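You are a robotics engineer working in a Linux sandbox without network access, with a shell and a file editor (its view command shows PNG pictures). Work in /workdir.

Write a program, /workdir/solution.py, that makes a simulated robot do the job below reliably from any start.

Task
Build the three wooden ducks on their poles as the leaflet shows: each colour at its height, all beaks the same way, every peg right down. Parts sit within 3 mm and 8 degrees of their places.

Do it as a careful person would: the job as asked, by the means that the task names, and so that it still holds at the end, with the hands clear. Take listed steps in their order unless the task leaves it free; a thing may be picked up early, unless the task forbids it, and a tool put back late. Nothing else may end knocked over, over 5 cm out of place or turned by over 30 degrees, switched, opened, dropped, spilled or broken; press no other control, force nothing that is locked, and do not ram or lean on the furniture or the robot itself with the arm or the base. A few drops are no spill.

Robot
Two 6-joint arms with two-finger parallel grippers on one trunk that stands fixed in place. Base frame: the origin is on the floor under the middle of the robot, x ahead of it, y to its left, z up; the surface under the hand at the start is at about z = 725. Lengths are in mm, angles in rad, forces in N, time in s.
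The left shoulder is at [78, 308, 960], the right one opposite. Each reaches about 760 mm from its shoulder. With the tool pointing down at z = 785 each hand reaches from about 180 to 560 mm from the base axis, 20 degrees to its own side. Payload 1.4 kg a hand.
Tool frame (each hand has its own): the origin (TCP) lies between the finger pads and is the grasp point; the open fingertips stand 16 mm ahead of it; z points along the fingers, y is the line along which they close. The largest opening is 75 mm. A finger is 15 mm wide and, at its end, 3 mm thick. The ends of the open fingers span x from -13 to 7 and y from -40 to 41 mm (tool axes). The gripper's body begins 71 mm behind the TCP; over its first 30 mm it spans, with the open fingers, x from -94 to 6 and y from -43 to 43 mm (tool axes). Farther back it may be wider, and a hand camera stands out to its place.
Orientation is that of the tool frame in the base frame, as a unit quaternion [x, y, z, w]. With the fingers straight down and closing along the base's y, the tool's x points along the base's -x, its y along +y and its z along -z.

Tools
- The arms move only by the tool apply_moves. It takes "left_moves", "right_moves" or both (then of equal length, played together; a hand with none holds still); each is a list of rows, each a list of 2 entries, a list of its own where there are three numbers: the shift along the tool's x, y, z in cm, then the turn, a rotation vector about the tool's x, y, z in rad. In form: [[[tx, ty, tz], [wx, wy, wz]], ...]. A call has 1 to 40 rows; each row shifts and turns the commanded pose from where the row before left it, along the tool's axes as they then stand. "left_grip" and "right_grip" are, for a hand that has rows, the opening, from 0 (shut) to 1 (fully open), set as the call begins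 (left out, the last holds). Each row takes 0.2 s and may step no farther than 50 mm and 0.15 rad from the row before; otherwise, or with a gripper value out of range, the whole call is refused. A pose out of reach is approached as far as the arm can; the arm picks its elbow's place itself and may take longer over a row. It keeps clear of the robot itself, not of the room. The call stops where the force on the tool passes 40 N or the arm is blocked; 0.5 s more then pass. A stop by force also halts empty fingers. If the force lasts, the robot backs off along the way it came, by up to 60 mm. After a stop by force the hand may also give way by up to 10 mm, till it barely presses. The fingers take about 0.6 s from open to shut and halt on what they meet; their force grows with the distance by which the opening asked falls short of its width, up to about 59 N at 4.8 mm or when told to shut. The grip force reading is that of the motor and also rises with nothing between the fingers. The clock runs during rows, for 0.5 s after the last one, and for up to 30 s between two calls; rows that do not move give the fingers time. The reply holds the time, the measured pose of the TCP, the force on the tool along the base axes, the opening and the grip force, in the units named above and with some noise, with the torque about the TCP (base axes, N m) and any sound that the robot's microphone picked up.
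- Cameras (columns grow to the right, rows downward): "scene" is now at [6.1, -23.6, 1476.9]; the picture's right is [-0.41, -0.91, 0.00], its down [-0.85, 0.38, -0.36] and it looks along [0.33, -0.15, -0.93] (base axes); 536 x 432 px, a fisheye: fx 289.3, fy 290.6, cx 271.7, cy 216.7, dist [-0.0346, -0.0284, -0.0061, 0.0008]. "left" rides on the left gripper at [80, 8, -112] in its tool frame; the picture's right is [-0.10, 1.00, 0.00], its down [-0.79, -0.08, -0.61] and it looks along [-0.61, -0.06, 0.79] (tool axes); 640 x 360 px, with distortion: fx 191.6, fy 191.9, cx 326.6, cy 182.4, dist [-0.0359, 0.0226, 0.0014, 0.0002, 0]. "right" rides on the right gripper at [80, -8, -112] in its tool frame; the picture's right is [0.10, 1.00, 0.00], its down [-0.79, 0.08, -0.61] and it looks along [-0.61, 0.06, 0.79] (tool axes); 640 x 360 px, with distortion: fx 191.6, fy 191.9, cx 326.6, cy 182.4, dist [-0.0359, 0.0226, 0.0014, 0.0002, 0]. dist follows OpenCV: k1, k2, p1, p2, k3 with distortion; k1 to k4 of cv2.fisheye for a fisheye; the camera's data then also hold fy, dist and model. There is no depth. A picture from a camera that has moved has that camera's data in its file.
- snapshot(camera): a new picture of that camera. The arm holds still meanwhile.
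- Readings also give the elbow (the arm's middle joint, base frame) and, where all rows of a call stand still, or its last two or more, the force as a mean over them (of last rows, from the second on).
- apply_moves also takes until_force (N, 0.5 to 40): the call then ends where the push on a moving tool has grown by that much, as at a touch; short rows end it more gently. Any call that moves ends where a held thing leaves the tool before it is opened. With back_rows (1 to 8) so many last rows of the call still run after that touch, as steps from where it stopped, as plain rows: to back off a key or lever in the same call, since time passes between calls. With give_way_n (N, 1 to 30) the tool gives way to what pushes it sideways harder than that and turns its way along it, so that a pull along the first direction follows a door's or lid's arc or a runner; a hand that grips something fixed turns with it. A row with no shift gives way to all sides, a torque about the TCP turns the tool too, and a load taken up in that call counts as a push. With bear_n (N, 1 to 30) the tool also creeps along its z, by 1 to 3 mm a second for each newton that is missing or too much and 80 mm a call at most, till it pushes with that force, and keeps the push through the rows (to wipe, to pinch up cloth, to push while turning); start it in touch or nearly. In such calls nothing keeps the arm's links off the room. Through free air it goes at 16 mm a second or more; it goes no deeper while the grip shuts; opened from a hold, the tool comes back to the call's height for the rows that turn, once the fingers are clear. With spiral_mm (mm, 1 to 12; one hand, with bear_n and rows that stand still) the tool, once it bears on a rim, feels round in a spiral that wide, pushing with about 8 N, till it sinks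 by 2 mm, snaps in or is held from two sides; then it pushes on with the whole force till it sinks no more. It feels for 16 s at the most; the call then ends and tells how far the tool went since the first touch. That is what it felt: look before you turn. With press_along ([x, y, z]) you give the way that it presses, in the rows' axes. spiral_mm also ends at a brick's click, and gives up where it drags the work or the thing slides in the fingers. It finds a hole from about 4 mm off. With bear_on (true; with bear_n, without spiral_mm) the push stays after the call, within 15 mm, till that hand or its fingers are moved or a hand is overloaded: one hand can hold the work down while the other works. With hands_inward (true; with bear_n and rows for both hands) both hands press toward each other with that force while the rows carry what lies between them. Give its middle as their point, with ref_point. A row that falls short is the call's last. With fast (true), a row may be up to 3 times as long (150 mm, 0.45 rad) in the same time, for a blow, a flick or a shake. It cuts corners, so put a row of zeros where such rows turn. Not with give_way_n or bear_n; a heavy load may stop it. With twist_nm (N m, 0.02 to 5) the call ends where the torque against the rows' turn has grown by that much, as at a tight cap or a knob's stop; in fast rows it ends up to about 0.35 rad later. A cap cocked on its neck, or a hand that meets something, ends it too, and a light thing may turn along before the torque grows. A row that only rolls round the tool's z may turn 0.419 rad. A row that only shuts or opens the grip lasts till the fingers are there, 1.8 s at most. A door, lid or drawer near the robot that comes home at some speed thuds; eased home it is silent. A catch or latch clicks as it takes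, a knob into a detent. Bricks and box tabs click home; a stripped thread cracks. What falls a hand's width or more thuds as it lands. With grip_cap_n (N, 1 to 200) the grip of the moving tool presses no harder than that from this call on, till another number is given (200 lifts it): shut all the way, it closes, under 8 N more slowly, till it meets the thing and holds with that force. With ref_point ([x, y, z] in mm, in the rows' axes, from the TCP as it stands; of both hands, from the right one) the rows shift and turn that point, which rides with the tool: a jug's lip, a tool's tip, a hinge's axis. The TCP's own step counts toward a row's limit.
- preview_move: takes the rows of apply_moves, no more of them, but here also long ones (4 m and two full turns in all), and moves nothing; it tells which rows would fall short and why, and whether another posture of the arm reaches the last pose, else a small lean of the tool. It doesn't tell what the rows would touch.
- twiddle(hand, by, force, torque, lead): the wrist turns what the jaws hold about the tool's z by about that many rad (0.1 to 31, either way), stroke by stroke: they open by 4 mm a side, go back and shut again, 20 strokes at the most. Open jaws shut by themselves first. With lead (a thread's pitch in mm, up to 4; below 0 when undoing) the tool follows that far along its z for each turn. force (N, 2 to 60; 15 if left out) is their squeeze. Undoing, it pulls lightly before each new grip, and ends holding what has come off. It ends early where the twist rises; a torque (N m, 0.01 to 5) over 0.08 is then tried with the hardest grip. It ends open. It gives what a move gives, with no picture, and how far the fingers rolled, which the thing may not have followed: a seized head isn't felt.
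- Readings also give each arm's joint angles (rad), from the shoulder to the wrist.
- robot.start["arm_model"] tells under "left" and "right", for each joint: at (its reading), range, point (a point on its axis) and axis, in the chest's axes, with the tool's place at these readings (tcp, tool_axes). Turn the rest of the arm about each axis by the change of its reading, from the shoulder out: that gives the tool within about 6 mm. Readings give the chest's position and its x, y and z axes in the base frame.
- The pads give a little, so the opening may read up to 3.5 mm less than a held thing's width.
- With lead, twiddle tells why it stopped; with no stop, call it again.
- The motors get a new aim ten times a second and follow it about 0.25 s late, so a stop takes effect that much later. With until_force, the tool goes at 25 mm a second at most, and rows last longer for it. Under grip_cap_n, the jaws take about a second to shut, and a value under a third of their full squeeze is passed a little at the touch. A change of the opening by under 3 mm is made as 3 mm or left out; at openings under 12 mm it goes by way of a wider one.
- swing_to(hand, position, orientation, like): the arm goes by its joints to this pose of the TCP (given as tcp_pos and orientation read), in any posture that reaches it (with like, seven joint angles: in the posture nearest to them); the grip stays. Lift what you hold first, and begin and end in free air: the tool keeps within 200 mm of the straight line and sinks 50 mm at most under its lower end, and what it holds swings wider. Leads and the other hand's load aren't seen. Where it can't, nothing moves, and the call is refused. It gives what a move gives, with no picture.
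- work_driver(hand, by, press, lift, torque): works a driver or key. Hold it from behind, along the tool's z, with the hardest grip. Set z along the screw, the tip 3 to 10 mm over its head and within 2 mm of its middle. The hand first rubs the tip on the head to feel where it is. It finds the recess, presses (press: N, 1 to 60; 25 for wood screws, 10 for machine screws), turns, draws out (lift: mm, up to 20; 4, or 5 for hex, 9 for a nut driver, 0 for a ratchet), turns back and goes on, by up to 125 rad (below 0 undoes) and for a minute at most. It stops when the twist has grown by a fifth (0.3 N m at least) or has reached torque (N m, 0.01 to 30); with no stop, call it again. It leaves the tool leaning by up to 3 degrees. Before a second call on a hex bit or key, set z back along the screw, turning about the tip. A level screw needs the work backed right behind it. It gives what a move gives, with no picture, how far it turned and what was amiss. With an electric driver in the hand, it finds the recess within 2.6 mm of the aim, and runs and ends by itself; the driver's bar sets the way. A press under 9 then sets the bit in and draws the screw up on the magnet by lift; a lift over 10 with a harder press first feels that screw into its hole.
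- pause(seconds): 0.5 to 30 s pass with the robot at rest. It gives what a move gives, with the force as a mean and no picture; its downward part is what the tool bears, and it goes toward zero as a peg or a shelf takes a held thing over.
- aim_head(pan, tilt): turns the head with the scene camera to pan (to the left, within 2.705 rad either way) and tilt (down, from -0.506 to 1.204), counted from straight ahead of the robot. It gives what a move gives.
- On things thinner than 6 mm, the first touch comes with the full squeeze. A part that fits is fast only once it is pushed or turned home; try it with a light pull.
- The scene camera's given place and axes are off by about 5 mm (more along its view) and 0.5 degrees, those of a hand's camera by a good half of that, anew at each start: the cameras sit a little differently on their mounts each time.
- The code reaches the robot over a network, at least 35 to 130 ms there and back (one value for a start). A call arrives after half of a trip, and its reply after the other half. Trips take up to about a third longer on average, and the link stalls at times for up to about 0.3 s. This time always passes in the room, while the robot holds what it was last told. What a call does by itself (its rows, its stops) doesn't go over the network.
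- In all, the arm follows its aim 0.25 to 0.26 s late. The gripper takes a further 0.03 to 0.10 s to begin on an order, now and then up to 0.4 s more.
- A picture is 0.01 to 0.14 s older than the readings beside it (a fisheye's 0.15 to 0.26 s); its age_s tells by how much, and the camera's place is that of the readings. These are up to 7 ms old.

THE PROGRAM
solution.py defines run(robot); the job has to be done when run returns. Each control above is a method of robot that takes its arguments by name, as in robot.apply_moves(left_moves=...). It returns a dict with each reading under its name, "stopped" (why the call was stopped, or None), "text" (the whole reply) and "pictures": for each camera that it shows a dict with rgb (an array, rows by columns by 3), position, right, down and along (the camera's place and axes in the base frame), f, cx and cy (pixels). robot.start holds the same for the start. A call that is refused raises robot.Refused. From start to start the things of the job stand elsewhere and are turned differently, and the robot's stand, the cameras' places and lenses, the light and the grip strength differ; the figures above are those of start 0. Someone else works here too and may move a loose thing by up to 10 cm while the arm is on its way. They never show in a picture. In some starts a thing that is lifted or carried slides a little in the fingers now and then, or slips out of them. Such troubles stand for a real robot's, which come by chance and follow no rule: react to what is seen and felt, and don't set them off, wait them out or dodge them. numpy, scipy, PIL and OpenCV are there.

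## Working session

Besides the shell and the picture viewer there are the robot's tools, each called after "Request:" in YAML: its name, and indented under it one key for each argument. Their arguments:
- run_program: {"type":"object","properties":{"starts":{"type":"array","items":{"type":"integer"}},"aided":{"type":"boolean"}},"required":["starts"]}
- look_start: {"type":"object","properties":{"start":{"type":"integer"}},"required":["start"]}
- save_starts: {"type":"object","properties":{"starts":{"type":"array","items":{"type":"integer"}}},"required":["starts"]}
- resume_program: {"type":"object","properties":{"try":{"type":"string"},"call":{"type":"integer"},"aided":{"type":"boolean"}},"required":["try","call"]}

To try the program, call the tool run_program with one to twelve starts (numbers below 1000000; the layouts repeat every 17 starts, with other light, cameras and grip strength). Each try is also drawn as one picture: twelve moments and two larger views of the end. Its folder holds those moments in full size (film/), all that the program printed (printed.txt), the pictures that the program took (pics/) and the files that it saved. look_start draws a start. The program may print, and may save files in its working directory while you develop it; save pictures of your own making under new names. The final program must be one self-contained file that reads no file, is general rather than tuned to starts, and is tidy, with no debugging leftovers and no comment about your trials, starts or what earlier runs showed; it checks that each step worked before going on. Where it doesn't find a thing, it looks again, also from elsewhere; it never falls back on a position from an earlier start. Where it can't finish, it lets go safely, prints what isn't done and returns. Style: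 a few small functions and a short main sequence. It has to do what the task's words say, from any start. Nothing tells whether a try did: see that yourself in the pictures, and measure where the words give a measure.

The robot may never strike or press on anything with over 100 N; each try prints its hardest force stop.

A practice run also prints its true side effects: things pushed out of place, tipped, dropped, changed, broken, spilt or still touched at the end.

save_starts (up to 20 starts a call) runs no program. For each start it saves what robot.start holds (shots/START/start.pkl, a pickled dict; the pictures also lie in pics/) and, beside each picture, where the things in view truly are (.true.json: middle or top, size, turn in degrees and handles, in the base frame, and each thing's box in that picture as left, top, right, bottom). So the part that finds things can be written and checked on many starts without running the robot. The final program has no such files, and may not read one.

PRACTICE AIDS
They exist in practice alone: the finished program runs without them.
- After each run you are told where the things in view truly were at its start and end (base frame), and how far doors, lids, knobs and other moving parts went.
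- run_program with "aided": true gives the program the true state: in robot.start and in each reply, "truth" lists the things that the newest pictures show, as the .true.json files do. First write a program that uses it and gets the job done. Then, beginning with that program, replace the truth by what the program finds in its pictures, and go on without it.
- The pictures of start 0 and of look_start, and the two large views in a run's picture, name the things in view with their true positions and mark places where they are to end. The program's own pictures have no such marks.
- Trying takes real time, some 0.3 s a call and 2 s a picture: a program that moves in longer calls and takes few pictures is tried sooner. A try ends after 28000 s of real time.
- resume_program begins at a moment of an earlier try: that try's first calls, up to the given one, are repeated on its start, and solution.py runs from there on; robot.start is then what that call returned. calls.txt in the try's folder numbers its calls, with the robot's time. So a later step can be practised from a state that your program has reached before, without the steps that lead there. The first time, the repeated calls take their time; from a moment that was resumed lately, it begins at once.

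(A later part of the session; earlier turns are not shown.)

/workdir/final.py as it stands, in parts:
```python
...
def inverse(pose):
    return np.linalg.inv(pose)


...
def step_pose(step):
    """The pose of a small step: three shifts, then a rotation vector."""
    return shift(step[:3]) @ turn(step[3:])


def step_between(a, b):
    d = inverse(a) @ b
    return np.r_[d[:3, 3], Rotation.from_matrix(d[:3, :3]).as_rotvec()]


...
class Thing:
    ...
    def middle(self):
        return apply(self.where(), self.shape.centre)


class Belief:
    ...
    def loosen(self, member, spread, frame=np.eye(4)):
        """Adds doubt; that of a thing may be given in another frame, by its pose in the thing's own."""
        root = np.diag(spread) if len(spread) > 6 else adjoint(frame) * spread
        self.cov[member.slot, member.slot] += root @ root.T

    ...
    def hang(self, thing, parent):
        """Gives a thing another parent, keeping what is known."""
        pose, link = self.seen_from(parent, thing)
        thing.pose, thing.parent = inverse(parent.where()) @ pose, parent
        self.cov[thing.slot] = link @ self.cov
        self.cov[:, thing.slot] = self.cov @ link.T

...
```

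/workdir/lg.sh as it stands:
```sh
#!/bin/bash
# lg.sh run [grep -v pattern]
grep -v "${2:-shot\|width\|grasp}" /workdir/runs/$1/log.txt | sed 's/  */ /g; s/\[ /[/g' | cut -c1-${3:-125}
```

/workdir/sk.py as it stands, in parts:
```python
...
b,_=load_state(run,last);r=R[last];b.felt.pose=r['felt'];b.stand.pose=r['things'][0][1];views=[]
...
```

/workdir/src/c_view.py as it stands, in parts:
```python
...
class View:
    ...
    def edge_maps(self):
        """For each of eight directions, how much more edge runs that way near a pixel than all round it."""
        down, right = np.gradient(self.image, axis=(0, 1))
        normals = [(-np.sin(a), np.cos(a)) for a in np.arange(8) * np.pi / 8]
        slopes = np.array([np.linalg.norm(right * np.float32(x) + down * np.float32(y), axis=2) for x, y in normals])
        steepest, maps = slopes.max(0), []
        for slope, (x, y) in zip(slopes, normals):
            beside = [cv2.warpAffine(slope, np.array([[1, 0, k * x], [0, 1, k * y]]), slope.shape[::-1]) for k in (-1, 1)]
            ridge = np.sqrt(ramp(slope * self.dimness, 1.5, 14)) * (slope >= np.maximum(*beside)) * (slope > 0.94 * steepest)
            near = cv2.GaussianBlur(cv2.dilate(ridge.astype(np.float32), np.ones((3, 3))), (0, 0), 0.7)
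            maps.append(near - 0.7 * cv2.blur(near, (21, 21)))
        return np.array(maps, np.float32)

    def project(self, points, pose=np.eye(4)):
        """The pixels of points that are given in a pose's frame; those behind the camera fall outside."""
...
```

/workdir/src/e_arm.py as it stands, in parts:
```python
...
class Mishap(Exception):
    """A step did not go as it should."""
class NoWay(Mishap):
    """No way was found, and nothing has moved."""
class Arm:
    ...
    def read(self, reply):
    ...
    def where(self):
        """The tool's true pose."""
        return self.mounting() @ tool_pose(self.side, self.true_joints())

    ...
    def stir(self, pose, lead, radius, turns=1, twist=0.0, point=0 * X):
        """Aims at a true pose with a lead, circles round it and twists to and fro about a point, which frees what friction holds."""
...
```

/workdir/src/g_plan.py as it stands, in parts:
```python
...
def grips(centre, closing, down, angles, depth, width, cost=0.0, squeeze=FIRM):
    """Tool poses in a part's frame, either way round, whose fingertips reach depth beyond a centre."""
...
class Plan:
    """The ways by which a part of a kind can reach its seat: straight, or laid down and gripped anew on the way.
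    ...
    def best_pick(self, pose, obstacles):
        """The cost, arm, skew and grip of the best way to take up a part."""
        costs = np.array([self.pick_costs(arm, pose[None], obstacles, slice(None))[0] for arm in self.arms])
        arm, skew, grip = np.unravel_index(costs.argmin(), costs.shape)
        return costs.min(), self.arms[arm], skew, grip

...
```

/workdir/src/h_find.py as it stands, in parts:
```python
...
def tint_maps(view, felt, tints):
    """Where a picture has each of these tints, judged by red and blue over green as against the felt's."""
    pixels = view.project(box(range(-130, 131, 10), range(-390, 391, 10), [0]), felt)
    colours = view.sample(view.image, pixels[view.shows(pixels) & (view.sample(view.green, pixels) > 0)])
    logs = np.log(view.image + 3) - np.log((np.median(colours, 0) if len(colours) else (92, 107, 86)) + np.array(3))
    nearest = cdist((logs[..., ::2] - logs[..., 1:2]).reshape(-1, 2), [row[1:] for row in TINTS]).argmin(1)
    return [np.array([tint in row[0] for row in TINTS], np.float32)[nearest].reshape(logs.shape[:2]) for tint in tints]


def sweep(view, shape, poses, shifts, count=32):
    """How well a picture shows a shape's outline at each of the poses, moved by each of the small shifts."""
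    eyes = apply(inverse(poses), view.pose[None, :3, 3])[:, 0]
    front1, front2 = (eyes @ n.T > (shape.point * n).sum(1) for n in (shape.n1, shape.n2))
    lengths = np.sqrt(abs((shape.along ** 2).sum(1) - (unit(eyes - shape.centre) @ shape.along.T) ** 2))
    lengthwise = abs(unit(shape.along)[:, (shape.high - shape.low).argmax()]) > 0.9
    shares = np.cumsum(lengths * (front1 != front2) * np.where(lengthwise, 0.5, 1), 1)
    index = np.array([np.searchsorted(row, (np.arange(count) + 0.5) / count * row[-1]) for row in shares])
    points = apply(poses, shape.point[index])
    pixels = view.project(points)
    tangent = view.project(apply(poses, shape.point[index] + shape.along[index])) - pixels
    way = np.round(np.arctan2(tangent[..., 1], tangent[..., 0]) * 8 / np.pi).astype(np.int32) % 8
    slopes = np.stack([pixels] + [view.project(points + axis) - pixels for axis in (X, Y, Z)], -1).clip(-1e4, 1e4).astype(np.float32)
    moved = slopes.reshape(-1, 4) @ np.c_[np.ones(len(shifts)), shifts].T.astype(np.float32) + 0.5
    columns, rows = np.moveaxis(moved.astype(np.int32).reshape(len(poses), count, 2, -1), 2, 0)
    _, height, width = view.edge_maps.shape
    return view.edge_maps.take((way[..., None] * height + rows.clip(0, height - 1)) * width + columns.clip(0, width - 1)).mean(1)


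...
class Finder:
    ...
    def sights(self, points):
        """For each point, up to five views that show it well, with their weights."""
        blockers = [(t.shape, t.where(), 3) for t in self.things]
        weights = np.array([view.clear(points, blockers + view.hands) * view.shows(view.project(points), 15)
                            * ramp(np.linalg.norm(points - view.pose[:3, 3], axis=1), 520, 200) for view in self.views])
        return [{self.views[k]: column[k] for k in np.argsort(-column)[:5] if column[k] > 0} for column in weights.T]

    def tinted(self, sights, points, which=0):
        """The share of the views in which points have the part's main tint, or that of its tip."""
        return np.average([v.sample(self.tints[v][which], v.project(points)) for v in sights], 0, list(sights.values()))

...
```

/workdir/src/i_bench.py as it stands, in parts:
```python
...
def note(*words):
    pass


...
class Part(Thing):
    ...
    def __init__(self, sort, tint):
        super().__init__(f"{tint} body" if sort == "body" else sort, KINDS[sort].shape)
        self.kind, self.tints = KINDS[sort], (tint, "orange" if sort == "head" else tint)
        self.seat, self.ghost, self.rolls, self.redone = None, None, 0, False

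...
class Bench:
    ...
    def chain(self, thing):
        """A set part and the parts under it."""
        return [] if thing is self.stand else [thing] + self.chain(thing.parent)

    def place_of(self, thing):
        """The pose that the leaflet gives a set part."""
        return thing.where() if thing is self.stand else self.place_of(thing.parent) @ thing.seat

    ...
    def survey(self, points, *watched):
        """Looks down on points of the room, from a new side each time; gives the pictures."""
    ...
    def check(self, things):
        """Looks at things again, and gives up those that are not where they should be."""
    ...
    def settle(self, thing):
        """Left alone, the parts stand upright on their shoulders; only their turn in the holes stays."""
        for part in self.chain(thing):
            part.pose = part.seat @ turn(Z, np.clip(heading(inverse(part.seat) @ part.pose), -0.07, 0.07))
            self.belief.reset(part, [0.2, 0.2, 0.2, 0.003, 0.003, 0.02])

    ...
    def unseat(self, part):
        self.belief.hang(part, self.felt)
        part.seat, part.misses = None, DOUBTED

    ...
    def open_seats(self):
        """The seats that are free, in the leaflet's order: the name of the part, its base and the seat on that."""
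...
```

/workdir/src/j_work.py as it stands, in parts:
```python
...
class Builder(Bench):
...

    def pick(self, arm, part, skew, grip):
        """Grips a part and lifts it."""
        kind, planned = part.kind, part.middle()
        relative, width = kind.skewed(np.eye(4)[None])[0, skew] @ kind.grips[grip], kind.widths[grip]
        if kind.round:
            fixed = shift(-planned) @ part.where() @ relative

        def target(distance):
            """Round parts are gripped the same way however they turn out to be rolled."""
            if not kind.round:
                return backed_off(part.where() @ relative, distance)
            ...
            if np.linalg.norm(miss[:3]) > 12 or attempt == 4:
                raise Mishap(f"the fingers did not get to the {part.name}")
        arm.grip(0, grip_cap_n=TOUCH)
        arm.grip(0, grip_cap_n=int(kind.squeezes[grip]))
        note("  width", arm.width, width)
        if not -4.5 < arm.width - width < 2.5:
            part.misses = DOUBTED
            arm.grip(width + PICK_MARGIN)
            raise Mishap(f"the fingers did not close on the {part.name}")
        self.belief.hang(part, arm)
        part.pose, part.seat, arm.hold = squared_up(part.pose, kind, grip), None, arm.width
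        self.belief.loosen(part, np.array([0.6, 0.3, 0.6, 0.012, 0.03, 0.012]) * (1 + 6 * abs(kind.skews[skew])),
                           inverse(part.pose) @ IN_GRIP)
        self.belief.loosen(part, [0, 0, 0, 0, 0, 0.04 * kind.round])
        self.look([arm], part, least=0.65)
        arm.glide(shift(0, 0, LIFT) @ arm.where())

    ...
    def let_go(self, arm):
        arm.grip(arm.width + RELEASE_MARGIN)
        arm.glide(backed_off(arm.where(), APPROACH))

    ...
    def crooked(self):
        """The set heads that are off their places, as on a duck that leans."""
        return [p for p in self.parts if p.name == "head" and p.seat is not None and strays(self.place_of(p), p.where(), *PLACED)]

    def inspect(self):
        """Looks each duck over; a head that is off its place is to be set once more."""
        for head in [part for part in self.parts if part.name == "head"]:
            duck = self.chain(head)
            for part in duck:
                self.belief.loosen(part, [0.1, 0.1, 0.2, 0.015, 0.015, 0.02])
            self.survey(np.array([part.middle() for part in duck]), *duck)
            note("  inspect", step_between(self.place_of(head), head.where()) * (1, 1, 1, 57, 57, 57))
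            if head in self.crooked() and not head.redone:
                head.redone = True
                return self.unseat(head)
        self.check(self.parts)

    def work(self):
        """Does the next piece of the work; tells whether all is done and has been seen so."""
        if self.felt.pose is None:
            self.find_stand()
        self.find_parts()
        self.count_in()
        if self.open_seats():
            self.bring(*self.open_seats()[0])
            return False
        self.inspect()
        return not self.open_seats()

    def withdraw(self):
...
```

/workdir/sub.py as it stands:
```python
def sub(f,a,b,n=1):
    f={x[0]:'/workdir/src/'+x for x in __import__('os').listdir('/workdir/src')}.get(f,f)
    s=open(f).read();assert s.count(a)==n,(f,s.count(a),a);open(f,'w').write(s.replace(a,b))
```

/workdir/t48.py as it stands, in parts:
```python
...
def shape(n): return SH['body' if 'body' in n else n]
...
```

```bash
cd /workdir; cat tr.py; cat res.sh; cat dev_solution.py; cat exp.py; cat lib.py; cat build.py
```

```text
# tr.py run first last name: truth and belief of a kind of part
from lib import *
d=f'/workdir/runs/{sys.argv[1]}';R={r['i']:r for r in pickle.load(open(d+'/rec.pkl','rb'))};name=sys.argv[4]
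def shape(n): return STAND if n=='stand' else RACK if n=='rack' else BODY if 'body' in n else KINDS[n].shape
for k in range(0,40):
    c=[t['centre'] for t in load(sys.argv[1],k)['truth'] or [] if 'board' in t['name']]
    if c: S0=np.array([c[0][0],c[0][1],734]);break
last=None
for i in range(int(sys.argv[2]),int(sys.argv[3])+1):
    if i not in R: continue
    r=R[i];M=shift(S0)@inverse(r['felt'])
    tr=[t for t in load(sys.argv[1],i)['truth'] or [] if name in t['name']]
    s='T '+' '.join('%s y%d t%d'%(np.array(t['centre'],int),t['yaw'],t['tilt']) for t in tr)+' B '+' '.join('%s y%d t%d s%.1f'%(apply(M@q,shape(n).centre).round().astype(int),(np.degrees(heading(M@q))+360)%360-180,np.degrees(np.arccos(q[2,2].clip(-1,1))),sc if sc is not None else -1) for n,q,pa,sc in r['things'] if n==name and sc==sc)
    print(i,s.replace('  ',' ').replace('  ',' '))
#!/bin/bash
# res.sh run shot: writes a resuming solution.py, prints the call
echo "import sys;sys.path.insert(0,'/workdir')
import exp
def run(robot): exp.resume(robot,'$1',$2)" > solution.py
grep snapshot runs/$1/calls.txt | sed -n "$(( $2 + 1 ))p" | awk '{print "call",$1-1}'
import sys
sys.path.insert(0,'/workdir')
import exp
def run(robot): exp.main(robot)
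import lib
from lib import *
D=np.radians
lib.note=log
class Rec:
    def __init__(s,r): s.r=r;s.start=r.start;s.Refused=r.Refused;s.last=dict(r.start);s.n=0;s.calls=0;s.truth=None
    def __getattr__(s,k):
        def f(**kw):
            o=getattr(s.r,k)(**kw);s.calls+=1
            if o.get('stopped'): log('STOP',k,o['stopped'])
            for l in o.get('text','').split('\n') if k!='snapshot' else ():
                if not l.startswith(('time_s','left_','right_','chest','head pan')) and 'joints allow' not in l: log('TEXT',s.calls,l[:200])
            if k=='snapshot':
                c=kw['camera'];p=dict(o['pictures'][c]);p['read']={k:v for k,v in s.last.items() if k not in('pictures','text')};p['cam']=c;p['truth']=s.truth=o.get('truth')
                pickle.dump(p,open(f'shot{s.n:03d}.pkl','wb'));s.n+=1
            else: s.last.update(o)
            return o
        return f
REC=[]
_look=Bench.look
def look(s,arms,*a,**k):
    dump_state(s,(arms,a,k),f'st{s.robot.n:03d}.pkl')
    b=[x.where() for x in arms];t0=time.process_time();sc=_look(s,arms,*a,**k);n=s.robot.n-len(arms)
    log('    shot',n,''.join(x.name[0] for x in arms),*[(x.where()[:3,3]-p[:3,3]).round(1) for x,p in zip(arms,b)],' '.join('%s %.2f'%(t.name[:8],v) for t,v in sc.items() if t in a or (v==v and (t is s.felt or t is s.stand))),'t %.1f'%(time.process_time()-t0))
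    for j,(x,v) in enumerate(zip(arms,s.views)):
        REC.append(dict(i=n+j,arm=x.name,cam=v.pose,felt=s.felt.where(),things=[(t.name,t.where(),t.parent and t.parent.name,sc.get(t)) for t in s.things()],hands=[h[1] for h in v.hands],errors=x.errors))
        cv2.imwrite(f'o{n+j:03d}.jpg',draw(v,[s.felt]+s.things(),s.things()),[1,80])
    return sc
Bench.look=look

_fr=Bench.follow_route
def fr(s,arm,*a,**k):
    _fr(s,arm,*a,**k);d=arm.joints-arm.aim
    if abs(d).max()>.04: log('DEV',arm.name,d*1000)
Bench.follow_route=fr
def main(robot):
    import traceback
    r=Rec(robot);t0=time.time()
    try: lib.run(r)
    except Exception: log(traceback.format_exc());builtins.print(traceback.format_exc()[-300:])
    pickle.dump(REC,open('rec.pkl','wb'));log('END calls',r.calls,'shots',r.n,'real %d'%(time.time()-t0),'time',r.last.get('time_s'),'cpu %d'%time.process_time(),'MB',__import__('resource').getrusage(0).ru_maxrss//1024)
def resume(robot,run,i,first=None):
    import traceback
    r=Rec(robot);t0=time.time();b,_=load_state(run,i);b.robot=r;r.n=i
    for a in b.arms: a.robot=r
    try:
        if first: first(b)
        b.persist(b.work);b.persist(b.withdraw);builtins.print('open',[s[0] for s in b.open_seats()])
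    except Exception: log(traceback.format_exc());builtins.print(traceback.format_exc()[-300:])
    pickle.dump(REC,open('rec.pkl','wb'));log('END calls',r.calls,'real %d'%(time.time()-t0))
import glob,sys,pickle,builtins,os,time
sys.path.insert(0,'/workdir')
for f in sorted(glob.glob('/workdir/src/*.py')): exec(compile(open(f).read(),f,'exec'))
np.set_printoptions(precision=2,suppress=True,linewidth=190)
from plot import *
def log(*a): builtins.print(*a,file=open('log.txt','a'))
def draw(view,things,solids,sc=2):
    im=cv2.resize(np.clip(view.image[:,:,::-1],0,255).astype(np.uint8),None,fx=sc,fy=sc,interpolation=cv2.INTER_CUBIC).copy()
    for t in things:
        o=Outline(view,t.shape,t.where(),view.hands*(t.name!='finger')+[(s.shape,s.where(),s.blur) for s in solids if s is not t])
        for u in (view.project(o.point,t.where())+.5)*sc-.5: cv2.circle(im,tuple(np.round(u*16).astype(int)),9,(255,0,255) if t.name!='finger' else (0,255,255),-1,cv2.LINE_AA,4)
    return im
def load(run,i): return pickle.load(open(glob.glob(f'/workdir/runs/{run}')[0]+f'/shot{i:03d}.pkl','rb'))
import io
def _reg():
    r={n:v for n,v in globals().items() if isinstance(v,Shape)}
    for n,k in KINDS.items(): r['K'+n]=k;r['S'+n]=k.shape
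    for s in FINGERS: r['F%d'%s]=FINGERS[s]
    return r
def dump_state(b,extra,path):
    ids={id(v):n for n,v in _reg().items()};ids[id(b.robot)]='robot'
    class P(pickle.Pickler):
        def persistent_id(s,o): return 'view' if isinstance(o,View) else ids.get(id(o))
    P(open(path,'wb')).dump((b,extra))
def load_state(run,i):
    """the builder just before shot i, and (arms, watched, options) of that look; the robot gives the saved shots"""
    class R:
        n=i;calls=0
        def snapshot(s,camera): p=load(run,s.n);s.n+=1;assert p['cam']==camera;return {'pictures':{camera:p}}
    reg=dict(_reg(),robot=R(),view=None)
    class U(pickle.Unpickler):
        def persistent_load(s,k): return reg[k]
    return U(open(glob.glob(f'/workdir/runs/{run}')[0]+f'/st{i:03d}.pkl','rb')).load()
# builds the self-contained program from src/, without the notes
import glob,ast,re,sys
s=''.join(open(f).read() for f in sorted(glob.glob('/workdir/src/*.py')));lines=s.split('\n');drop=set()
for n in ast.walk(ast.parse(s)):
    if isinstance(n,ast.Expr) and isinstance(n.value,ast.Call) and getattr(n.value.func,'id','')=='note': drop|=set(range(n.lineno-1,n.end_lineno))
    if isinstance(n,ast.FunctionDef) and n.name in('note','twist'): drop|=set(range(n.lineno-1,n.end_lineno+(2 if n.name=='note' else 1)))
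s='\n'.join(l for k,l in enumerate(lines) if k not in drop)
s=re.sub(r'\n+# -----',r'\n\n\n# -----',s)
compile(s,'solution','exec');assert 'note(' not in s and 'robot.calls' not in s
open(sys.argv[1] if len(sys.argv)>1 else '/workdir/final.py','w').write(s);print(s.count('\n'),'lines')
```

```bash
cd /workdir; python3 tr.py 042_start76 185 262 "yellow body" | cut -c1-150; ./lg.sh 042_start76 "xxxx" 140 | tail -90
```

```text
185 T B 
186 T B [509 -24 910] y-90 t0 s0.8
187 T B [509 -24 910] y-90 t0 s0.8
188 T B [509 -24 910] y-90 t0 s0.8
189 T B [509 -24 910] y-90 t0 s0.8
190 T B [509 -23 910] y-90 t0 s0.8
191 T B [509 -23 910] y-90 t0 s0.8
192 T B [510 -23 910] y-90 t0 s0.4
193 T B [510 -23 910] y-90 t0 s0.4
194 T B [510 -23 910] y-90 t0 s0.3
195 T B [510 -23 910] y-90 t0 s0.3
196 T B [510 -23 910] y-90 t0 s0.3
197 T B [510 -23 910] y-90 t0 s0.1
198 T B [510 -23 910] y-90 t0 s0.1
199 T B [510 -23 910] y-90 t0 s0.0
200 T B 
201 T B 
202 T B 
203 T B 
204 T B 
205 T B 
206 T B 
207 T B 
208 T B 
209 T B [509 -19 911] y-88 t2 s0.9
210 T B [509 -19 911] y-88 t2 s0.9
211 T B [508 -19 911] y-88 t2 s0.8
212 T B [508 -19 911] y-88 t2 s0.8
213 T B [509 -19 911] y-89 t1 s0.9
214 T B [509 -19 911] y-89 t1 s0.9
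215 T B [509 -19 911] y-89 t1 s0.9
216 T B [509 -19 911] y-89 t1 s0.9
217 T B [513 -18 911] y-89 t4 s0.8
218 T B [513 -18 911] y-89 t4 s0.8
219 T B [510 -19 910] y-90 t0 s0.9
220 T B [510 -19 910] y-90 t0 s0.9
221 T B [509 -21 910] y-90 t0 s0.4
222 T B [509 -20 911] y-90 t0 s0.4
223 T B [509 -19 911] y-90 t1 s0.8
224 T B [509 -18 911] y-90 t1 s0.9
225 T B [509 -19 911] y-90 t1 s0.9
226 T B [509 -19 911] y-90 t1 s0.9
227 T B [509 -19 911] y-90 t1 s0.7
228 T B [509 -19 911] y-90 t1 s1.0
229 T B [509 -19 911] y-90 t1 s0.9
230 T B [509 -19 911] y-90 t1 s0.8
231 T B [509 -19 911] y-90 t1 s0.8
232 T B [509 -19 911] y-90 t1 s0.8
233 T B [509 -19 911] y-90 t1 s0.8
234 T B [509 -19 911] y-90 t1 s0.8
235 T B [509 -19 911] y-90 t0 s0.8
236 T B [509 -19 911] y-90 t0 s0.8
237 T B [509 -19 911] y-90 t1 s0.8
238 T B [509 -19 911] y-90 t1 s0.8
239 T B [509 -19 911] y-90 t1 s0.8
240 T B [509 -19 911] y-90 t1 s0.8
241 T B [509 -19 911] y-90 t3 s0.8
242 T B [509 -19 911] y-90 t3 s0.8
243 T B [509 -19 911] y-91 t1 s0.8
244 T B [509 -19 911] y-91 t1 s0.8
245 T B [508 -20 911] y-90 t0 s0.8
246 T B [508 -19 911] y-90 t0 s0.6
247 T B [508 -19 911] y-90 t0 s0.9
248 T B [509 -19 911] y-90 t0 s0.9
249 T B 
250 T B 
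251 T B [509 -19 911] y-90 t0 s0.8
252 T B [509 -19 911] y-90 t0 s0.9
 shot 202 l [0.2 -0.5 0.3] felt 1.00 stand 0.50 head 0.76 t 0.4
 lowest 735.3693597897203
 shot 203 l [-0.8 0.2 -0.2] felt 0.99 stand 0.89 head 0.86 t 0.3
 shot 204 l [1.4 -0.1 -0.2] felt 1.00 head 0.88 t 0.3
PICK head right cost 1.2 level 0 skew 0.00 at [9.1 6.2 15.91] z [0.31 0.71 -0.63] call 480
 again stand 0.04 -> 0.91 1 -> 23
 shot 205 r [2.1 -0.1 2.7] felt 0.98 stand 0.91 head 0.87 t 0.5
 shot 206 r [0.6 -0.4 -0.1] felt 0.88 head 0.79 t 0.2
 shot 207 r [0.3 0.3 0.4] felt 0.78 head 0.77 t 0.1
 grasp miss [-1.33 -0.61 0.76] [0.04 -0.13 0.11]
 width 42.0 42.2
 shot 208 r [0.4 -0. 0. ] felt 0.82 head 0.81 t 0.1
TO 0 cost 0.0 [516.46 9.74 959.01] z [0.81 0.02 -0.59] call 492
 lookout [-68.14 253.95 28.93] own [-142.63 0.9 27.16]
 again neck 0.53 -> 0.82 77 -> 138
 again yellow body 0.36 -> 0.81 124 -> 230
 again long pole 0.61 -> 0.94 54 -> 80
 shot 209 lr [0.1 2. -1. ] [-2.7 0.5 0.7] felt 0.93 long pol 0.94 yellow b 0.85 head 0.82 neck 0.84 t 2.9
 drift [-3. -1.19 -7.55]
 shot 211 lr [-0.3 0.1 0. ] [1.6 -1.8 0.5] felt 0.87 long pol 0.90 yellow b 0.84 head 0.81 neck 0.75 t 0.7
 again neck 0.49 -> 0.54 76 -> 86
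 again yellow body 0.43 -> 0.87 137 -> 246
 again long pole 0.50 -> 0.92 50 -> 87
 shot 213 lr [-0.1 0.1 0. ] [-0.3 -0.3 0.3] felt 0.94 long pol 0.92 yellow b 0.88 head 0.80 neck 0.76 t 3.2
 shot 215 lr [-0. -0. -0.] [0.3 0.2 0.4] felt 0.92 long pol 0.92 yellow b 0.88 head 0.82 neck 0.83 t 0.8
 hover 1 [1.07 1.16 3.01] [-0.12 0.69 0. ] [-0.51 -0.41 0.59]
 lean [-3.13 -0.17 -7.35]
 pressed [1.66 1.02 -10.11]
 shot 217 lr [-0.1 -0. 0. ] [-1.1 1.1 -0.1] felt 0.81 long pol 0.97 yellow b 0.76 head 0.75 neck 0.85 t 1.0
 seat [-1.67 0.6 -9.03] [-1.24 -2.46 0.64]
 shot 219 lr [-0. -0.1 -0. ] [1. -0.8 0. ] felt 0.83 head 0.79 t 0.8
 after 0.79 [0.2 0.08 0.86 -0.02 0.04 1.38]
 again middle pole 0.67 -> 0.58 39 -> 30
 shot 221 r [-1. 1.6 0.4] felt 0.98 stand 0.96 middle p 0.67 blue bod 0.93 head 0.74 neck 0.96 t 1.0
 shot 222 r [-0.1 -0.2 -0.3] felt 0.99 stand 0.90 middle p 0.80 blue bod 0.83 head 0.87 neck 0.98 t 0.5
 inspect [-0.21 0.04 1.03 -0.03 -0.02 -1.71]
 again long pole 0.41 -> 0.45 56 -> 54
 shot 223 l [0.7 2.7 -1. ] felt 0.95 stand 0.70 long pol 0.41 yellow b 0.83 head 0.71 neck 0.90 t 1.0
 again head 0.09 -> 0.82 2 -> 19
 again long pole 0.65 -> 0.65 48 -> 48
 shot 224 r [1.7 -1.1 0.5] felt 1.00 stand 0.93 long pol 0.65 yellow b 0.91 head 0.82 neck 0.82 t 2.0
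 inspect [4.49 -0.67 0.76 0.72 1.84 0.87]
 shot 225 l [-0.2 2.9 0.5] felt 0.91 stand 0.86 head 0.86 t 0.5
 again stand 0.62 -> 0.62 75 -> 75
 shot 226 l [-0.3 0.3 0.4] felt 0.97 stand 0.62 head 0.84 t 1.1
PICK head left cost 2.1 level 0 skew 0.00 at [9.1 9.61 11.55] z [0.87 -0.01 -0.49] call 530
 shot 227 l [-2.4 -1.8 -0.9] head 0.90 t 0.3
 shot 228 l [-0.6 -0.7 -0.9] head 0.83 t 0.4
 shot 229 l [-0.5 -0.4 -0.4] felt 0.97 head 0.78 t 0.4
 grasp miss [0.32 -0.04 -0.15] [-0.02 0.29 0.3 ]
 width 42.2 42.2
 again head 0.61 -> 0.65 38 -> 48
 shot 230 l [-0.2 0. -0.3] felt 0.98 head 0.61 t 1.1
TO 0 cost 1.5 [517.62 14.34 958.93] z [0.87 -0.04 -0.49] call 540
 lookout [-10.41 -188.55 50.87] own [-149.3 21. 7.08]
 again head 0.64 -> 0.66 59 -> 62
 shot 231 rl [1.1 -2.1 -0. ] [0.2 0.6 -0.4] felt 1.00 long pol 0.82 yellow b 0.81 head 0.64 neck 0.82 t 1.5
 drift [-3.2 1.65 -8.62]
 again head 0.65 -> 0.68 56 -> 58
 shot 233 rl [-0. -0.2 0.1] [0.3 0.8 -0. ] felt 1.00 long pol 0.90 yellow b 0.82 head 0.65 neck 0.77 t 1.1
 again head 0.66 -> 0.67 61 -> 66
 again neck 0.49 -> 0.63 82 -> 104
 shot 235 rl [0.1 0. -0.1] [-0.5 -0.7 -0.6] felt 0.99 long pol 0.81 yellow b 0.79 head 0.66 neck 0.63 t 2.1
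 again neck 0.63 -> 0.81 98 -> 128
 shot 237 rl [0. 0. 0.] [0.1 0.2 -0.3] felt 0.99 long pol 0.93 yellow b 0.85 head 0.70 neck 0.81 t 1.4
 again head 0.68 -> 0.65 68 -> 66
 shot 239 rl [0. 0.1 0. ] [-0.1 0.3 -0.2] felt 0.99 long pol 0.92 yellow b 0.84 head 0.68 neck 0.76 t 1.2
 hover 4 [1.99 0.29 3.98] [0.51 1.05 0. ] [-0.25 -0.05 2.17]
 lean [-4.31 3.2 -9.89]
 pressed [0.66 2.11 -9.76]
 shot 241 rl [0. 0.1 0. ] [-1. -1.3 -0.9] felt 0.99 long pol 0.98 yellow b 0.82 head 0.73 neck 0.77 t 0.8
 seat [-0.22 0.68 -9.48] [-1.39 -1.7 3.33]
 shot 243 rl [0. -0. -0.] [-0.4 0.1 -0.4] felt 0.98 head 0.83 t 0.7
 after 0.83 [0.13 0.02 0.87 -0.01 0.07 2.55]
 shot 245 r [0.3 1. 1.3] felt 0.99 stand 0.69 middle p 0.68 blue bod 0.82 head 0.82 neck 0.98 t 0.7
 again middle pole 0.64 -> 0.67 42 -> 43
 shot 246 r [-0.7 2.1 0.4] felt 0.99 stand 0.97 middle p 0.64 blue bod 0.97 head 0.86 neck 0.99 t 1.0
 inspect [-0.38 0.05 0.75 -0.1 0.08 -0.69]
 again long pole 0.44 -> 0.73 52 -> 50
 shot 247 l [0.3 2.2 0.1] felt 0.85 stand 0.92 long pol 0.44 yellow b 0.86 head 0.79 neck 0.91 t 1.0
 shot 248 r [0.1 -1.4 0.9] felt 0.99 stand 0.88 long pol 0.78 yellow b 0.94 head 0.77 neck 0.96 t 0.6
 inspect [3.98 -0.79 0.71 0.63 1.53 -3.24]
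 again short pole 0.46 -> 0.48 17 -> 17
 shot 249 l [0.5 -0. 0. ] felt 0.98 stand 0.82 short po 0.46 red body 0.96 head 0.72 neck 0.89 t 0.7
 again head 0.53 -> 0.80 45 -> 73
 shot 250 l [-0.2 -0.5 -2.2] felt 1.00 stand 0.98 short po nan red body 0.81 head 0.80 neck nan t 0.6
 inspect [-0.53 -0.6 -1.1 0.34 -1.12 -1.22]
 shot 251 r [1. 0.3 -0.1] felt 1.00 stand 0.91 long pol 0.80 t 0.5
 shot 252 r [-0.9 1.5 0.7] felt 1.00 stand 0.88 long pol 0.81 t 0.6
END calls 589 shots 253 real 2486 time 1683.3 cpu 360 MB 420
```

```bash
cd /workdir; cat src/b_shapes.py | sed -n 45,122p; grep -h "^TO\|^PICK" runs/04[0-2]*/log.txt | grep -A1 "PICK head" | grep -v "^--" | cut -c1-130 | head -80
```

```text
            leaves = np.where(b > 0, np.where(a > 0, -1, t), 1).min(1)
            hidden[near] |= enters < leaves
        return hidden

    def edges_seen(self, eye):
        """The edge points that an eye sees: their numbers, their places and which lie on the outline."""
        front1, front2 = (((eye - self.point) * n).sum(1) > 0 for n in (self.n1, self.n2))
        index = np.flatnonzero((front1 != front2) | (front1 & self.sharp))
        index = index[~self.hides(self.point[index], eye)]
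        rim, n1, n2, point = (front1 != front2)[index], self.n1[index], self.n2[index], self.point[index]
        grazing = np.cross(self.along[index], eye - point)
        bulge = unit(np.where(rim[:, None], grazing * (grazing * (n1 + n2)).sum(1, keepdims=True), n1 + n2))
        return index, point + self.rounding * (bulge - (n1 + n2) / np.maximum(1 + (n1 * n2).sum(1), 0.7)[:, None]), rim


def box(xs, ys, zs):
    return np.array(list(itertools.product(xs, ys, zs)), float)


def slab(profile, width):
    return np.array([(x, y, z) for x, z in profile for y in (-width / 2, width / 2)], float)


def square(x, y, z, width):
    return np.array([(-1, -1, 0), (1, -1, 0), (1, 1, 0), (-1, 1, 0)]) * width / 2 + (x, y, z)


def rod_shape(diameter, length, peg):
    """A round rod with a square peg at either end; its frame lies in the lower shoulder."""
    top = length - 2 * peg
    shaft = [(diameter / 2 * np.cos(a), diameter / 2 * np.sin(a), z) for a in np.arange(24) * np.pi / 12 for z in (0, top)]
    pegs = [np.vstack([square(0, 0, root - way, PEG_WIDTH), square(0, 0, root + way * (peg - CHAMFER), PEG_WIDTH),
                       square(0, 0, root + way * peg, PEG_WIDTH - 2 * CHAMFER)]) for root, way in ((0, -1), (top, 1))]
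    return Shape([shaft] + pegs)


def finger_shape(side):
    """A finger whose pad lies in the plane y = 0."""
    shape = Shape([[(x, side * y, z) for z, xs, ys in pair for x in xs for y in ys]
                   for pair in zip(FINGER_SECTIONS, FINGER_SECTIONS[1:])])
    shape.sharp[:] = False
    return shape


# ---------------------------------------------------------------- the kit and the gripper

TABLE_Z, FELT_Z = 725.0, 734.0
POLE_PEG, NECK_PEG, PEG_WIDTH, CHAMFER, HOLE_WIDTH = 12.0, 10.0, 8.0, 1.0, 8.6
STAND_HEIGHT, RACK_HEIGHT = 30.0, 14.0
STAND_HOLES, RACK_HOLES = (-97.2, 0.0, 97.2), (-60.0, 0.0, 60.0)
RACKS_ON_BOARD = (-100, -280, 0), (-25, -280, 0)
NECK_HOLE = (20.0, 0.0, 23.3)

FELT = Shape([box((-141, 141), (-406, 406), (-0.03, 0))], spacing=5)
BOARD = Shape([box((-145, 145), (-410, 410), (TABLE_Z - FELT_Z, 0))], spacing=50)
SURROUNDS = Shape([box((195, 500), (-700, 700), (-10, 400)), box((-120, 200), (-900, -560), (-50, 72)),
                   box((110, 200), (-900, -615), (0, 220)), box((-120, 200), (-900, -740), (0, 300)),
                   box((80, 200), (560, 900), (-50, 60))], spacing=500)
ROOM = Shape([box((-300, 178), (-400, 400), (0, 883)), box((-300, 80), (-387, 387), (0, 971))]
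             + [box((-300, 1000), (700 * side, 900 * side), (0, 1500)) for side in (1, -1)], spacing=2000)
CLUTTER = Shape([box((-200, 200), (-550, 550), (-10, 75)), box((-150, 25), (-395, -165), (0, 185))], spacing=500)
STAND = Shape([box((-45, 45), (-145, 145), (0, STAND_HEIGHT))],
              [(square(0, y, STAND_HEIGHT, HOLE_WIDTH), Z) for y in STAND_HOLES], spacing=3)
RACK = Shape([box((-18, 18), (-85, 85), (0, RACK_HEIGHT))], spacing=3)
BODY = Shape([slab([(-20.9, 0), (28.8, 0), (36.5, 6.7), (37.8, 12.5), (36.7, 17.8), (31.15, 23.3), (-13.7, 23.3),
                    (-36.7, 9.95)], 21.8),
              slab([(-20.9, 0), (-13.7, 23.3), (-30.6, 24.4), (-36.7, 9.95)], 21.8),
              slab([(-36.7, 9.95), (-30.6, 24.4), (-49.6, 31.9)], 21.8)],
             [(square(*NECK_HOLE, HOLE_WIDTH), Z), (square(0, 0, 0, HOLE_WIDTH), -Z)], rounding=0.45)
HEAD = Shape([slab([(-11.95, 0), (11.6, 0), (13.7, 9.9), (6.4, 19.56), (-7.2, 19.56), (-14, 11.75)], 17.8),
              slab([(11, 1.9), (30.2, 3.7), (29.45, 6.5), (11, 11)], 9.7)],
             [(square(0, 0, 0, HOLE_WIDTH), -Z)], rounding=0.4)

FINGERTIP = 15.1
FINGER_SECTIONS = [(FINGERTIP, (-5.3, 6.5), (0, 2.8)), (-11.5, (-28, 6.4), (0.6, 7.7)), (-42, (-49.5, 6.4), (1, 20.4)),
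                   (-53, (-63, 7), (1.5, 23.8))]
FINGERS = {side: finger_shape(side) for side in (-1, 1)}
PALM = Shape([box((-94, 8), (-62, 62), (-70, -52)), box((-94, 8), (-43, 43), (-170, -70))], spacing=50)
PICK head left cost 2.2 level 0 skew 0.00 at [ 9.1   9.61 11.55] z [ 0.87 -0.03 -0.49] call 12
TO 0 cost 1.6 [518.56 -89.77 959.04] z [ 0.87 -0.01 -0.49] call 23
PICK head right cost 1.8 level 0 skew 0.00 at [ 9.1   9.61 11.55] z [ 0.85 -0.02 -0.52] call 57
TO 0 cost 1.6 [518.86 -90.13 958.44] z [ 0.86 -0.01 -0.5 ] call 67
PICK head left cost 2.3 level 0 skew 0.00 at [ 9.1   7.01 14.75] z [ 0.86 -0.04 -0.51] call 99
TO 0 cost 1.5 [518.34 -90.49 958.16] z [ 0.85 -0.03 -0.53] call 110
PICK head right cost 2.3 level 0 skew 0.00 at [ 9.1   5.55 15.61] z [ 0.51 -0.04 -0.86] call 163
TO 0 cost 1.7 [517.8  -91.54 958.53] z [ 0.51 -0.02 -0.86] call 175
PICK head left cost 2.5 level 0 skew 0.00 at [ 9.1 11.1  6. ] z [ 1.   -0.02 -0.01] call 220
TO 0 cost 1.8 [519.86 -90.82 958.68] z [ 1.   -0.03 -0.  ] call 231
PICK head right cost 2.4 level 0 skew 0.00 at [-7.74  0.   16.99] z [ 0.06  0.75 -0.66] call 266
TO 0 cost 2.2 [519.07 -90.67 958.11] z [ 0.08  0.78 -0.62] call 278
PICK head right cost 2.5 level 1 skew 0.00 at [ 9.1 11.1  6. ] z [ 1.   -0.04 -0.01] call 311
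TO 0 cost 1.8 [519.43 -91.   958.4 ] z [ 0.99 -0.11 -0.01] call 321
PICK head right cost 3.6 level 1 skew 0.00 at [-6.49  0.   18.24] z [ 0.04  0.64 -0.77] call 349
TO 0 cost 3.1 [517.68 -91.44 958.47] z [ 0.06  0.64 -0.76] call 359
PICK head left cost 1.1 level 0 skew 0.00 at [ 9.1   6.2  15.91] z [ 0.77 -0.09 -0.64] call 465
TO 0 cost 0.0 [516.44 210.53 898.98] z [ 0.76  0.01 -0.65] call 476
PICK head left cost 1.7 level 0 skew 0.00 at [ 7.74  0.   16.99] z [ 0.66  0.35 -0.67] call 498
TO 0 cost 1.1 [521.16  14.94 928.76] z [-0.03 -0.76 -0.65] call 509
PICK head left cost 2.4 level 1 skew 0.00 at [-7.74  0.   16.99] z [-0.17  0.43 -0.89] call 533
TO 78 cost 2.6 [498.7  357.81 736.  ] z [ 0.7   0.31 -0.64] call 544
PICK head left cost 0.8 level 0 skew 0.00 at [ 9.1   6.2  15.91] z [ 0.31 -0.7  -0.65] call 556
TO 0 cost 0.0 [516.11 111.28 959.02] z [ 0.75  0.03 -0.66] call 568
PICK head left cost 0.8 level 0 skew 0.00 at [ 9.1   6.2  15.91] z [ 0.66 -0.34 -0.67] call 356
PICK head left cost 1.0 level 0 skew 0.00 at [ 7.74  0.   16.99] z [ 0.68  0.34 -0.65] call 377
TO 0 cost 1.0 [518.07 107.64 898.76] z [-0.05 -0.78 -0.63] call 387
PICK head left cost 2.2 level 0 skew 0.00 at [ 9.1   6.2  15.91] z [ 0.67 -0.36 -0.65] call 427
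TO 0 cost 1.7 [515.92 -88.8  928.79] z [ 0.84  0.03 -0.54] call 438
PICK head left cost 2.2 level 0 skew 0.26 at [ 9.1   7.13 14.5 ] z [ 0.64 -0.1  -0.76] call 457
TO 63 cost 2.5 [415.63 253.47 736.  ] z [ 0.17  0.4  -0.9 ] call 468
PICK head right cost 1.2 level 0 skew 0.00 at [ 9.1   6.2  15.91] z [ 0.31  0.71 -0.63] call 480
TO 0 cost 0.0 [516.46   9.74 959.01] z [ 0.81  0.02 -0.59] call 492
PICK head left cost 2.1 level 0 skew 0.00 at [ 9.1   9.61 11.55] z [ 0.87 -0.01 -0.49] call 530
TO 0 cost 1.5 [517.62  14.34 958.93] z [ 0.87 -0.04 -0.49] call 540
```

```bash
cd /workdir; cp -r src bak/src8; cat > e1.py <<'EOF'
from sub import sub
sub('j','''    def pick(self, arm, part, skew, grip):
        """Grips a part and lifts it."""
''','''    def close_on(self, arm, part, skew, grip):
        """Brings the fingers round a part and shuts them."""
''')
sub('j','''            raise Mishap(f"the fingers did not close on the {part.name}")
        self.belief.hang(part, arm)
''','''            raise Mishap(f"the fingers did not close on the {part.name}")

    def pick(self, arm, part, skew, grip):
        """Grips a part and lifts it."""
        kind = part.kind
        self.close_on(arm, part, skew, grip)
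        self.belief.hang(part, arm)
''')
sub('j','''    def inspect(self):
        """Looks each duck over; a head that is off its place is to be set once more."""
        for head in [part for part in self.parts if part.name == "head"]:
            duck = self.chain(head)
            for part in duck:
                self.belief.loosen(part, [0.1, 0.1, 0.2, 0.015, 0.015, 0.02])
            self.survey(np.array([part.middle() for part in duck]), *duck)
            note("  inspect", step_between(self.place_of(head), head.where()) * (1, 1, 1, 57, 57, 57))
            if head in self.crooked() and not head.redone:
                head.redone = True
                return self.unseat(head)
        self.check(self.parts)
''','''    def straighten(self, head):
        """Takes a duck that leans by its head, rocks it the other way and lets it go upright."""
        obstacles = self.obstacles(head, under=head.parent)
        cost, arm, skew, grip = Plan(self.arms, head.kind, head.where(), obstacles).best_pick(head.where(), obstacles)
        if not np.isfinite(cost):
            raise NoWay("a duck that leans is out of reach")
        note("STRAIGHTEN", arm.name, "cost %.1f" % cost, "at", head.kind.grips[grip][:3, 3], "call", self.robot.calls)
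        self.close_on(arm, head, skew, grip)
        place, held, give = self.place_of(head), inverse(head.where()) @ arm.where(), arm.give(head.middle())[0]
        lean = step_between(place, head.where())
        note("  lean", lean * (1, 1, 1, 57, 57, 57))
        for beyond, press in ((1.0, PRESS), (0.2, 0.2)):
            arm.stir(place @ step_pose(-beyond * lean * (1, 1, 0, 1, 1, 1)) @ held, give * press, 1.5)
            note("  rocked", step_between(place, arm.where() @ inverse(held)) * (1, 1, 1, 57, 57, 57))
        self.settle(head)
        self.let_go(arm)

    def inspect(self):
        """Looks each duck over, and straightens one that leans; tells whether nothing had to be done."""
        for head in [part for part in self.parts if part.name == "head"]:
            duck = self.chain(head)
            for part in duck:
                self.belief.loosen(part, [0.1, 0.1, 0.2, 0.015, 0.015, 0.02])
            self.survey(np.array([part.middle() for part in duck]), *duck)
            note("  inspect", step_between(self.place_of(head), head.where()) * (1, 1, 1, 57, 57, 57))
            if head in self.crooked() and head.rocked < 3:
                head.rocked += 1
                self.straighten(head)
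                return False
        self.check(self.parts)
        return not self.open_seats()
''')
sub('j','''        self.inspect()
        return not self.open_seats()
''','''        return self.inspect()
''')
sub('i','''self.seat, self.ghost, self.rolls, self.redone = None, None, 0, False''','''self.seat, self.ghost, self.rolls, self.rocked = None, None, 0, 0''')
sub('h','''    return [np.array([tint in row[0] for row in TINTS], np.float32)[nearest].reshape(logs.shape[:2]) for tint in tints]''',
'''    return [np.array([tint in row[0] for row in TINTS], np.uint8)[nearest].reshape(logs.shape[:2]) * 255 for tint in tints]''')
sub('h','''v.project(points)) for v in sights], 0, list(sights.values()))''','''v.project(points)) / 255 for v in sights], 0, list(sights.values()))''')
sub('c','''        return np.array(maps, np.float32)''','''        return np.round(100 * np.array(maps)).astype(np.int8)''')
sub('h','''columns.clip(0, width - 1)).mean(1)''','''columns.clip(0, width - 1)).mean(1) / 100''')
sub('c','''"""For each of eight directions, how much more edge runs that way near a pixel than all round it."""''','''"""For each of eight directions, how much more edge runs that way near a pixel than all round it (in percent)."""''')
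EOF
python3 e1.py; grep -n "edge_maps\|tint_maps" *.py src/*.py | head; cat sk.py
```

```text
final.py:272:    def edge_maps(self):
final.py:1008:def tint_maps(view, felt, tints):
final.py:1032:    _, height, width = view.edge_maps.shape
final.py:1033:    return view.edge_maps.take((way[..., None] * height + rows.clip(0, height - 1)) * width + columns.clip(0, width - 1)).mean(1)
final.py:1092:        self.tints = {view: tint_maps(view, felt, part.tints) for view in views}
src/c_view.py:25:    def edge_maps(self):
src/h_find.py:28:def tint_maps(view, felt, tints):
src/h_find.py:52:    _, height, width = view.edge_maps.shape
src/h_find.py:53:    return view.edge_maps.take((way[..., None] * height + rows.clip(0, height - 1)) * width + columns.clip(0, width - 1)).mean(1) / 100
src/h_find.py:113:        self.tints = {view: tint_maps(view, felt, part.tints) for view in views}
# sk.py run: replays the first seek
from lib import *
import lib
run=sys.argv[1];R={r['i']:r for r in pickle.load(open(f'runs/{run}/rec.pkl','rb'))}
last=max(i for i in R if i<20 and len(R[i]['things'])==3)
b,_=load_state(run,last);r=R[last];b.felt.pose=r['felt'];b.stand.pose=r['things'][0][1];views=[]
for i in range(1,last+1):
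    if i not in R: continue
    v=View(load(run,i));v.pose=R[i]['cam'];v.hands=[(s,q,1) for s,q in zip([FINGERS[-1],FINGERS[1],PALM]*2,R[i]['hands'])];views.append(v)
lib.note=lambda *a:0
t0=time.time();b.seek(views,0.58);T={}
for i in range(last+1):
    for t in load(run,i)['truth'] or []: T[t['name'],tuple(t['centre'])]=t
S0=[np.array([*t['centre'][:2],734]) for t in T.values() if 'board' in t['name']][0];M=shift(S0)@inverse(b.felt.where());out=[]
for p in b.parts:
    if p.pose is None: out.append('LOST '+p.name);continue
    q=M@p.where();c=apply(q,p.shape.centre);t=min([t for t in T.values() if t['name'].replace('duck ','')==p.name],key=lambda t:np.linalg.norm(t['centre']-c))
    dy=(np.degrees(heading(q))+180-t['yaw']+180)%360-180;e=np.linalg.norm(c-t['centre'])
    if e>4 or (abs(dy)>4 and not p.kind.round): out.append('%s e%.0f dy%.0f'%(p.name,e,dy))
print(run,'%.0fs'%(time.time()-t0),out)
```

```bash
cd /workdir; python3 - <<'EOF'
s=open('exp.py').read()
s=s.replace("    for a in b.arms: a.robot=r\n","    for a in b.arms: a.robot=r\n    for p in b.parts: p.rocked=getattr(p,'rocked',0)\n")
open('exp.py','w').write(s)
EOF
ls runs | tail -22 | tr '\n' ' '; /usr/bin/time -v python3 sk.py 036_start34 2>&1 | grep -i "maximum res\|start34"; ./res.sh 042_start76 245
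```

```text
036_start41 036_start43 036_start44 036_start45 036_start48 036_start49 037_start1 038_start1 039_start1 040_start34 041_start52 041_start61 042_start65 042_start68 042_start70 042_start71 042_start72 042_start73 042_start74 042_start75 042_start76 042_start78 call 569
```

Request:
resume_program:
  try: "042_start76"
  call: 569
  aided: true

```text
start 76: the program ran to its end; ended at 1758 s after 47 calls; force stops 0; side effects: none; picture: runs/043_start76/film.png
truly, at the start (base frame, mm): short pole middle [400.0, -295.0, 783.0], turned -90.0 degrees; red duck body middle [489.0, 284.0, 750.0], turned 175.0 degrees; duck neck middle [359.0, -34.0, 762.0], turned -19.0 degrees; duck head middle [342.0, 242.0, 734.0], turned -100.0 degrees; long pole middle [400.0, -355.0, 813.0], turned -90.0 degrees; yellow duck body middle [384.0, 67.0, 750.0], turned 0.0 degrees; duck neck middle [534.0, -357.0, 762.0], turned -134.0 degrees; duck head middle [359.0, 333.0, 743.0], turned -118.0 degrees; middle pole middle [400.0, -235.0, 798.0], turned -90.0 degrees; blue duck body middle [494.0, 222.0, 750.0], turned -15.0 degrees; duck neck middle [369.0, -432.0, 753.0], turned 27.0 degrees; duck head middle [388.0, 173.0, 743.0], turned 27.0 degrees; duck kit board middle [500.0, -15.0, 736.0], turned -90.0 degrees; walnut stand middle [510.0, -15.0, 749.0], turned -90.0 degrees
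truly, at the end (base frame, mm): short pole middle [510.0, 81.0, 799.0], turned -91.0 degrees; red duck body middle [510.0, 75.0, 850.0], turned -91.0 degrees; duck neck middle [510.0, 101.0, 876.0], turned 89.0 degrees; duck head middle [509.0, 13.0, 963.0], turned -90.0 degrees; long pole middle [509.0, -16.0, 829.0], turned -90.0 degrees; yellow duck body middle [509.0, -22.0, 910.0], turned -90.0 degrees; duck neck middle [508.0, -93.0, 906.0], turned -92.0 degrees; duck head middle [508.0, -83.0, 933.0], turned -91.0 degrees; middle pole middle [508.0, -113.0, 814.0], turned -91.0 degrees; blue duck body middle [508.0, -119.0, 880.0], turned -91.0 degrees; duck neck middle [509.0, 4.0, 936.0], turned 0.0 degrees; duck head middle [511.0, 110.0, 903.0], turned -91.0 degrees
truly, parts that move: ginger sweet carton back flap turns from 0 (shut) to 108 (open) degrees: 106 at the start, 106 to 106 on the way, 106 at the end; ginger sweet carton left flap turns from 0 (shut) to 108 (open) degrees: 100 at the start, 100 to 100 on the way, 100 at the end
open []
```

```bash
cd /workdir; ./lg.sh 043_start76 "xxxx" 140 | tail -50; python3 tr.py 043_start76 245 280 "head" | cut -c1-220; python3 sk.py 036_start34
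```

```text
 again middle pole 0.65 -> 0.65 32 -> 32
 shot 245 r [-0.3 2.1 0.7] felt 1.00 stand 0.89 middle p 0.65 blue bod 0.91 head 0.82 neck 0.98 t 1.0
 shot 246 r [0.1 -0.5 -0.2] felt 1.00 stand 0.91 middle p 0.70 blue bod 0.84 head 0.85 neck 0.96 t 0.6
 inspect [-0.08 -0.37 0.76 -1.22 -0.35 -1.03]
 again long pole 0.43 -> 0.70 62 -> 60
 shot 247 l [1. 1.8 -0.7] felt 0.98 stand 0.86 long pol 0.43 yellow b 0.89 head 0.69 neck 0.86 t 1.1
 shot 248 r [0.8 -0.1 0.7] felt 1.00 stand 0.94 long pol 0.79 yellow b 0.87 head 0.69 neck 0.88 t 0.6
 inspect [4.38 -0.8 0.68 0.23 1.55 -3.2 ]
STRAIGHTEN right cost 0.6 at [9.1 9.61 11.55] call 10
 shot 249 r [-1.8 1.7 0.4] head 0.91 t 0.4
 shot 250 r [-0.3 0.6 -0.1] head 0.89 t 0.3
 shot 251 r [-0.6 0.1 0.2] felt 0.94 head 0.73 t 0.4
 grasp miss [0.39 -1.17 -0.25] [0.05 -0.09 -0.11]
 width 42.2 42.2
 lean [4.12 -0.76 0.75 -0.05 1.69 -3.19]
 rocked [0. -3.83 0.48 -0.51 -2.44 3.28]
 rocked [-0.47 -2.34 1.32 -0.18 -0.7 0.96]
 again middle pole 0.64 -> 0.64 18 -> 19
 shot 252 r [-0.5 0.3 0.6] felt 0.99 stand 0.69 middle p 0.64 blue bod 0.81 head 0.93 neck 0.99 t 1.0
 again middle pole 0.64 -> 0.67 36 -> 37
 shot 253 r [1.3 -1.5 0.6] felt 1.00 stand 0.93 middle p 0.64 blue bod 0.88 head 0.92 neck 0.98 t 1.6
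 inspect [0.57 -0.19 1. -0.2 -0.42 -0.36]
 again long pole 0.47 -> 0.58 33 -> 28
 shot 254 l [0.6 2.1 -0.9] felt 0.82 stand 0.74 long pol 0.47 yellow b 0.94 head 0.84 neck 0.87 t 1.6
 again head 0.59 -> 0.79 40 -> 53
 again long pole 0.64 -> 0.65 54 -> 54
 shot 255 r [0.8 -1.3 0.5] felt 0.99 stand 0.94 long pol 0.64 yellow b 0.85 head 0.79 neck 0.88 t 2.1
 inspect [-0.37 -0.41 0.85 2. 1.3 0.07]
 again head 0.63 -> 0.74 77 -> 88
 again short pole 0.58 -> 0.52 23 -> 17
 shot 256 l [0.8 -2.1 -2.1] felt 1.00 stand 0.87 short po 0.58 red body 0.92 head 0.63 neck 0.95 t 2.5
 again stand 0.61 -> 0.60 93 -> 87
 again red body 0.59 -> 0.82 48 -> 52
 shot 257 l [-0. 1.7 -1.3] felt 0.99 stand 0.61 short po nan red body 0.59 head 0.84 neck nan t 1.0
 inspect [-0.51 -0.84 1.39 0.34 0.15 -1.06]
 shot 258 r [-1.2 3.8 -0.4] felt 1.00 stand 0.92 long pol 0.75 t 0.5
 shot 259 r [-0.6 0.3 0. ] felt 1.00 stand 0.94 long pol 0.90 t 0.8
 shot 260 r [-0.7 1.5 0.6] felt 0.99 stand 0.91 head 0.93 t 0.8
 shot 261 r [-0.3 -0.2 -0.8] felt 0.98 stand 0.77 head 0.91 t 0.7
END calls 47 real 99
036_start34 107s ['LOST neck', 'LOST neck']Traceback (most recent call last):
  File "/workdir/tr.py", line 6, in <module>
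    c=[t['centre'] for t in load(sys.argv[1],k)['truth'] or [] if 'board' in t['name']]
                            ~~~~^^^^^^^^^^^^^^^
  File "/workdir/lib.py", line 13, in load
    def load(run,i): return pickle.load(open(glob.glob(f'/workdir/runs/{run}')[0]+f'/shot{i:03d}.pkl','rb'))
                                        ~~~~^^^^^^^^^^^^^^^^^^^^^^^^^^^^^^^^^^^^^^^^^^^^^^^^^^^^^^^^^^^^^^^
FileNotFoundError: [Errno 2] No such file or directory: '/workdir/runs/043_start76/shot000.pkl'
```

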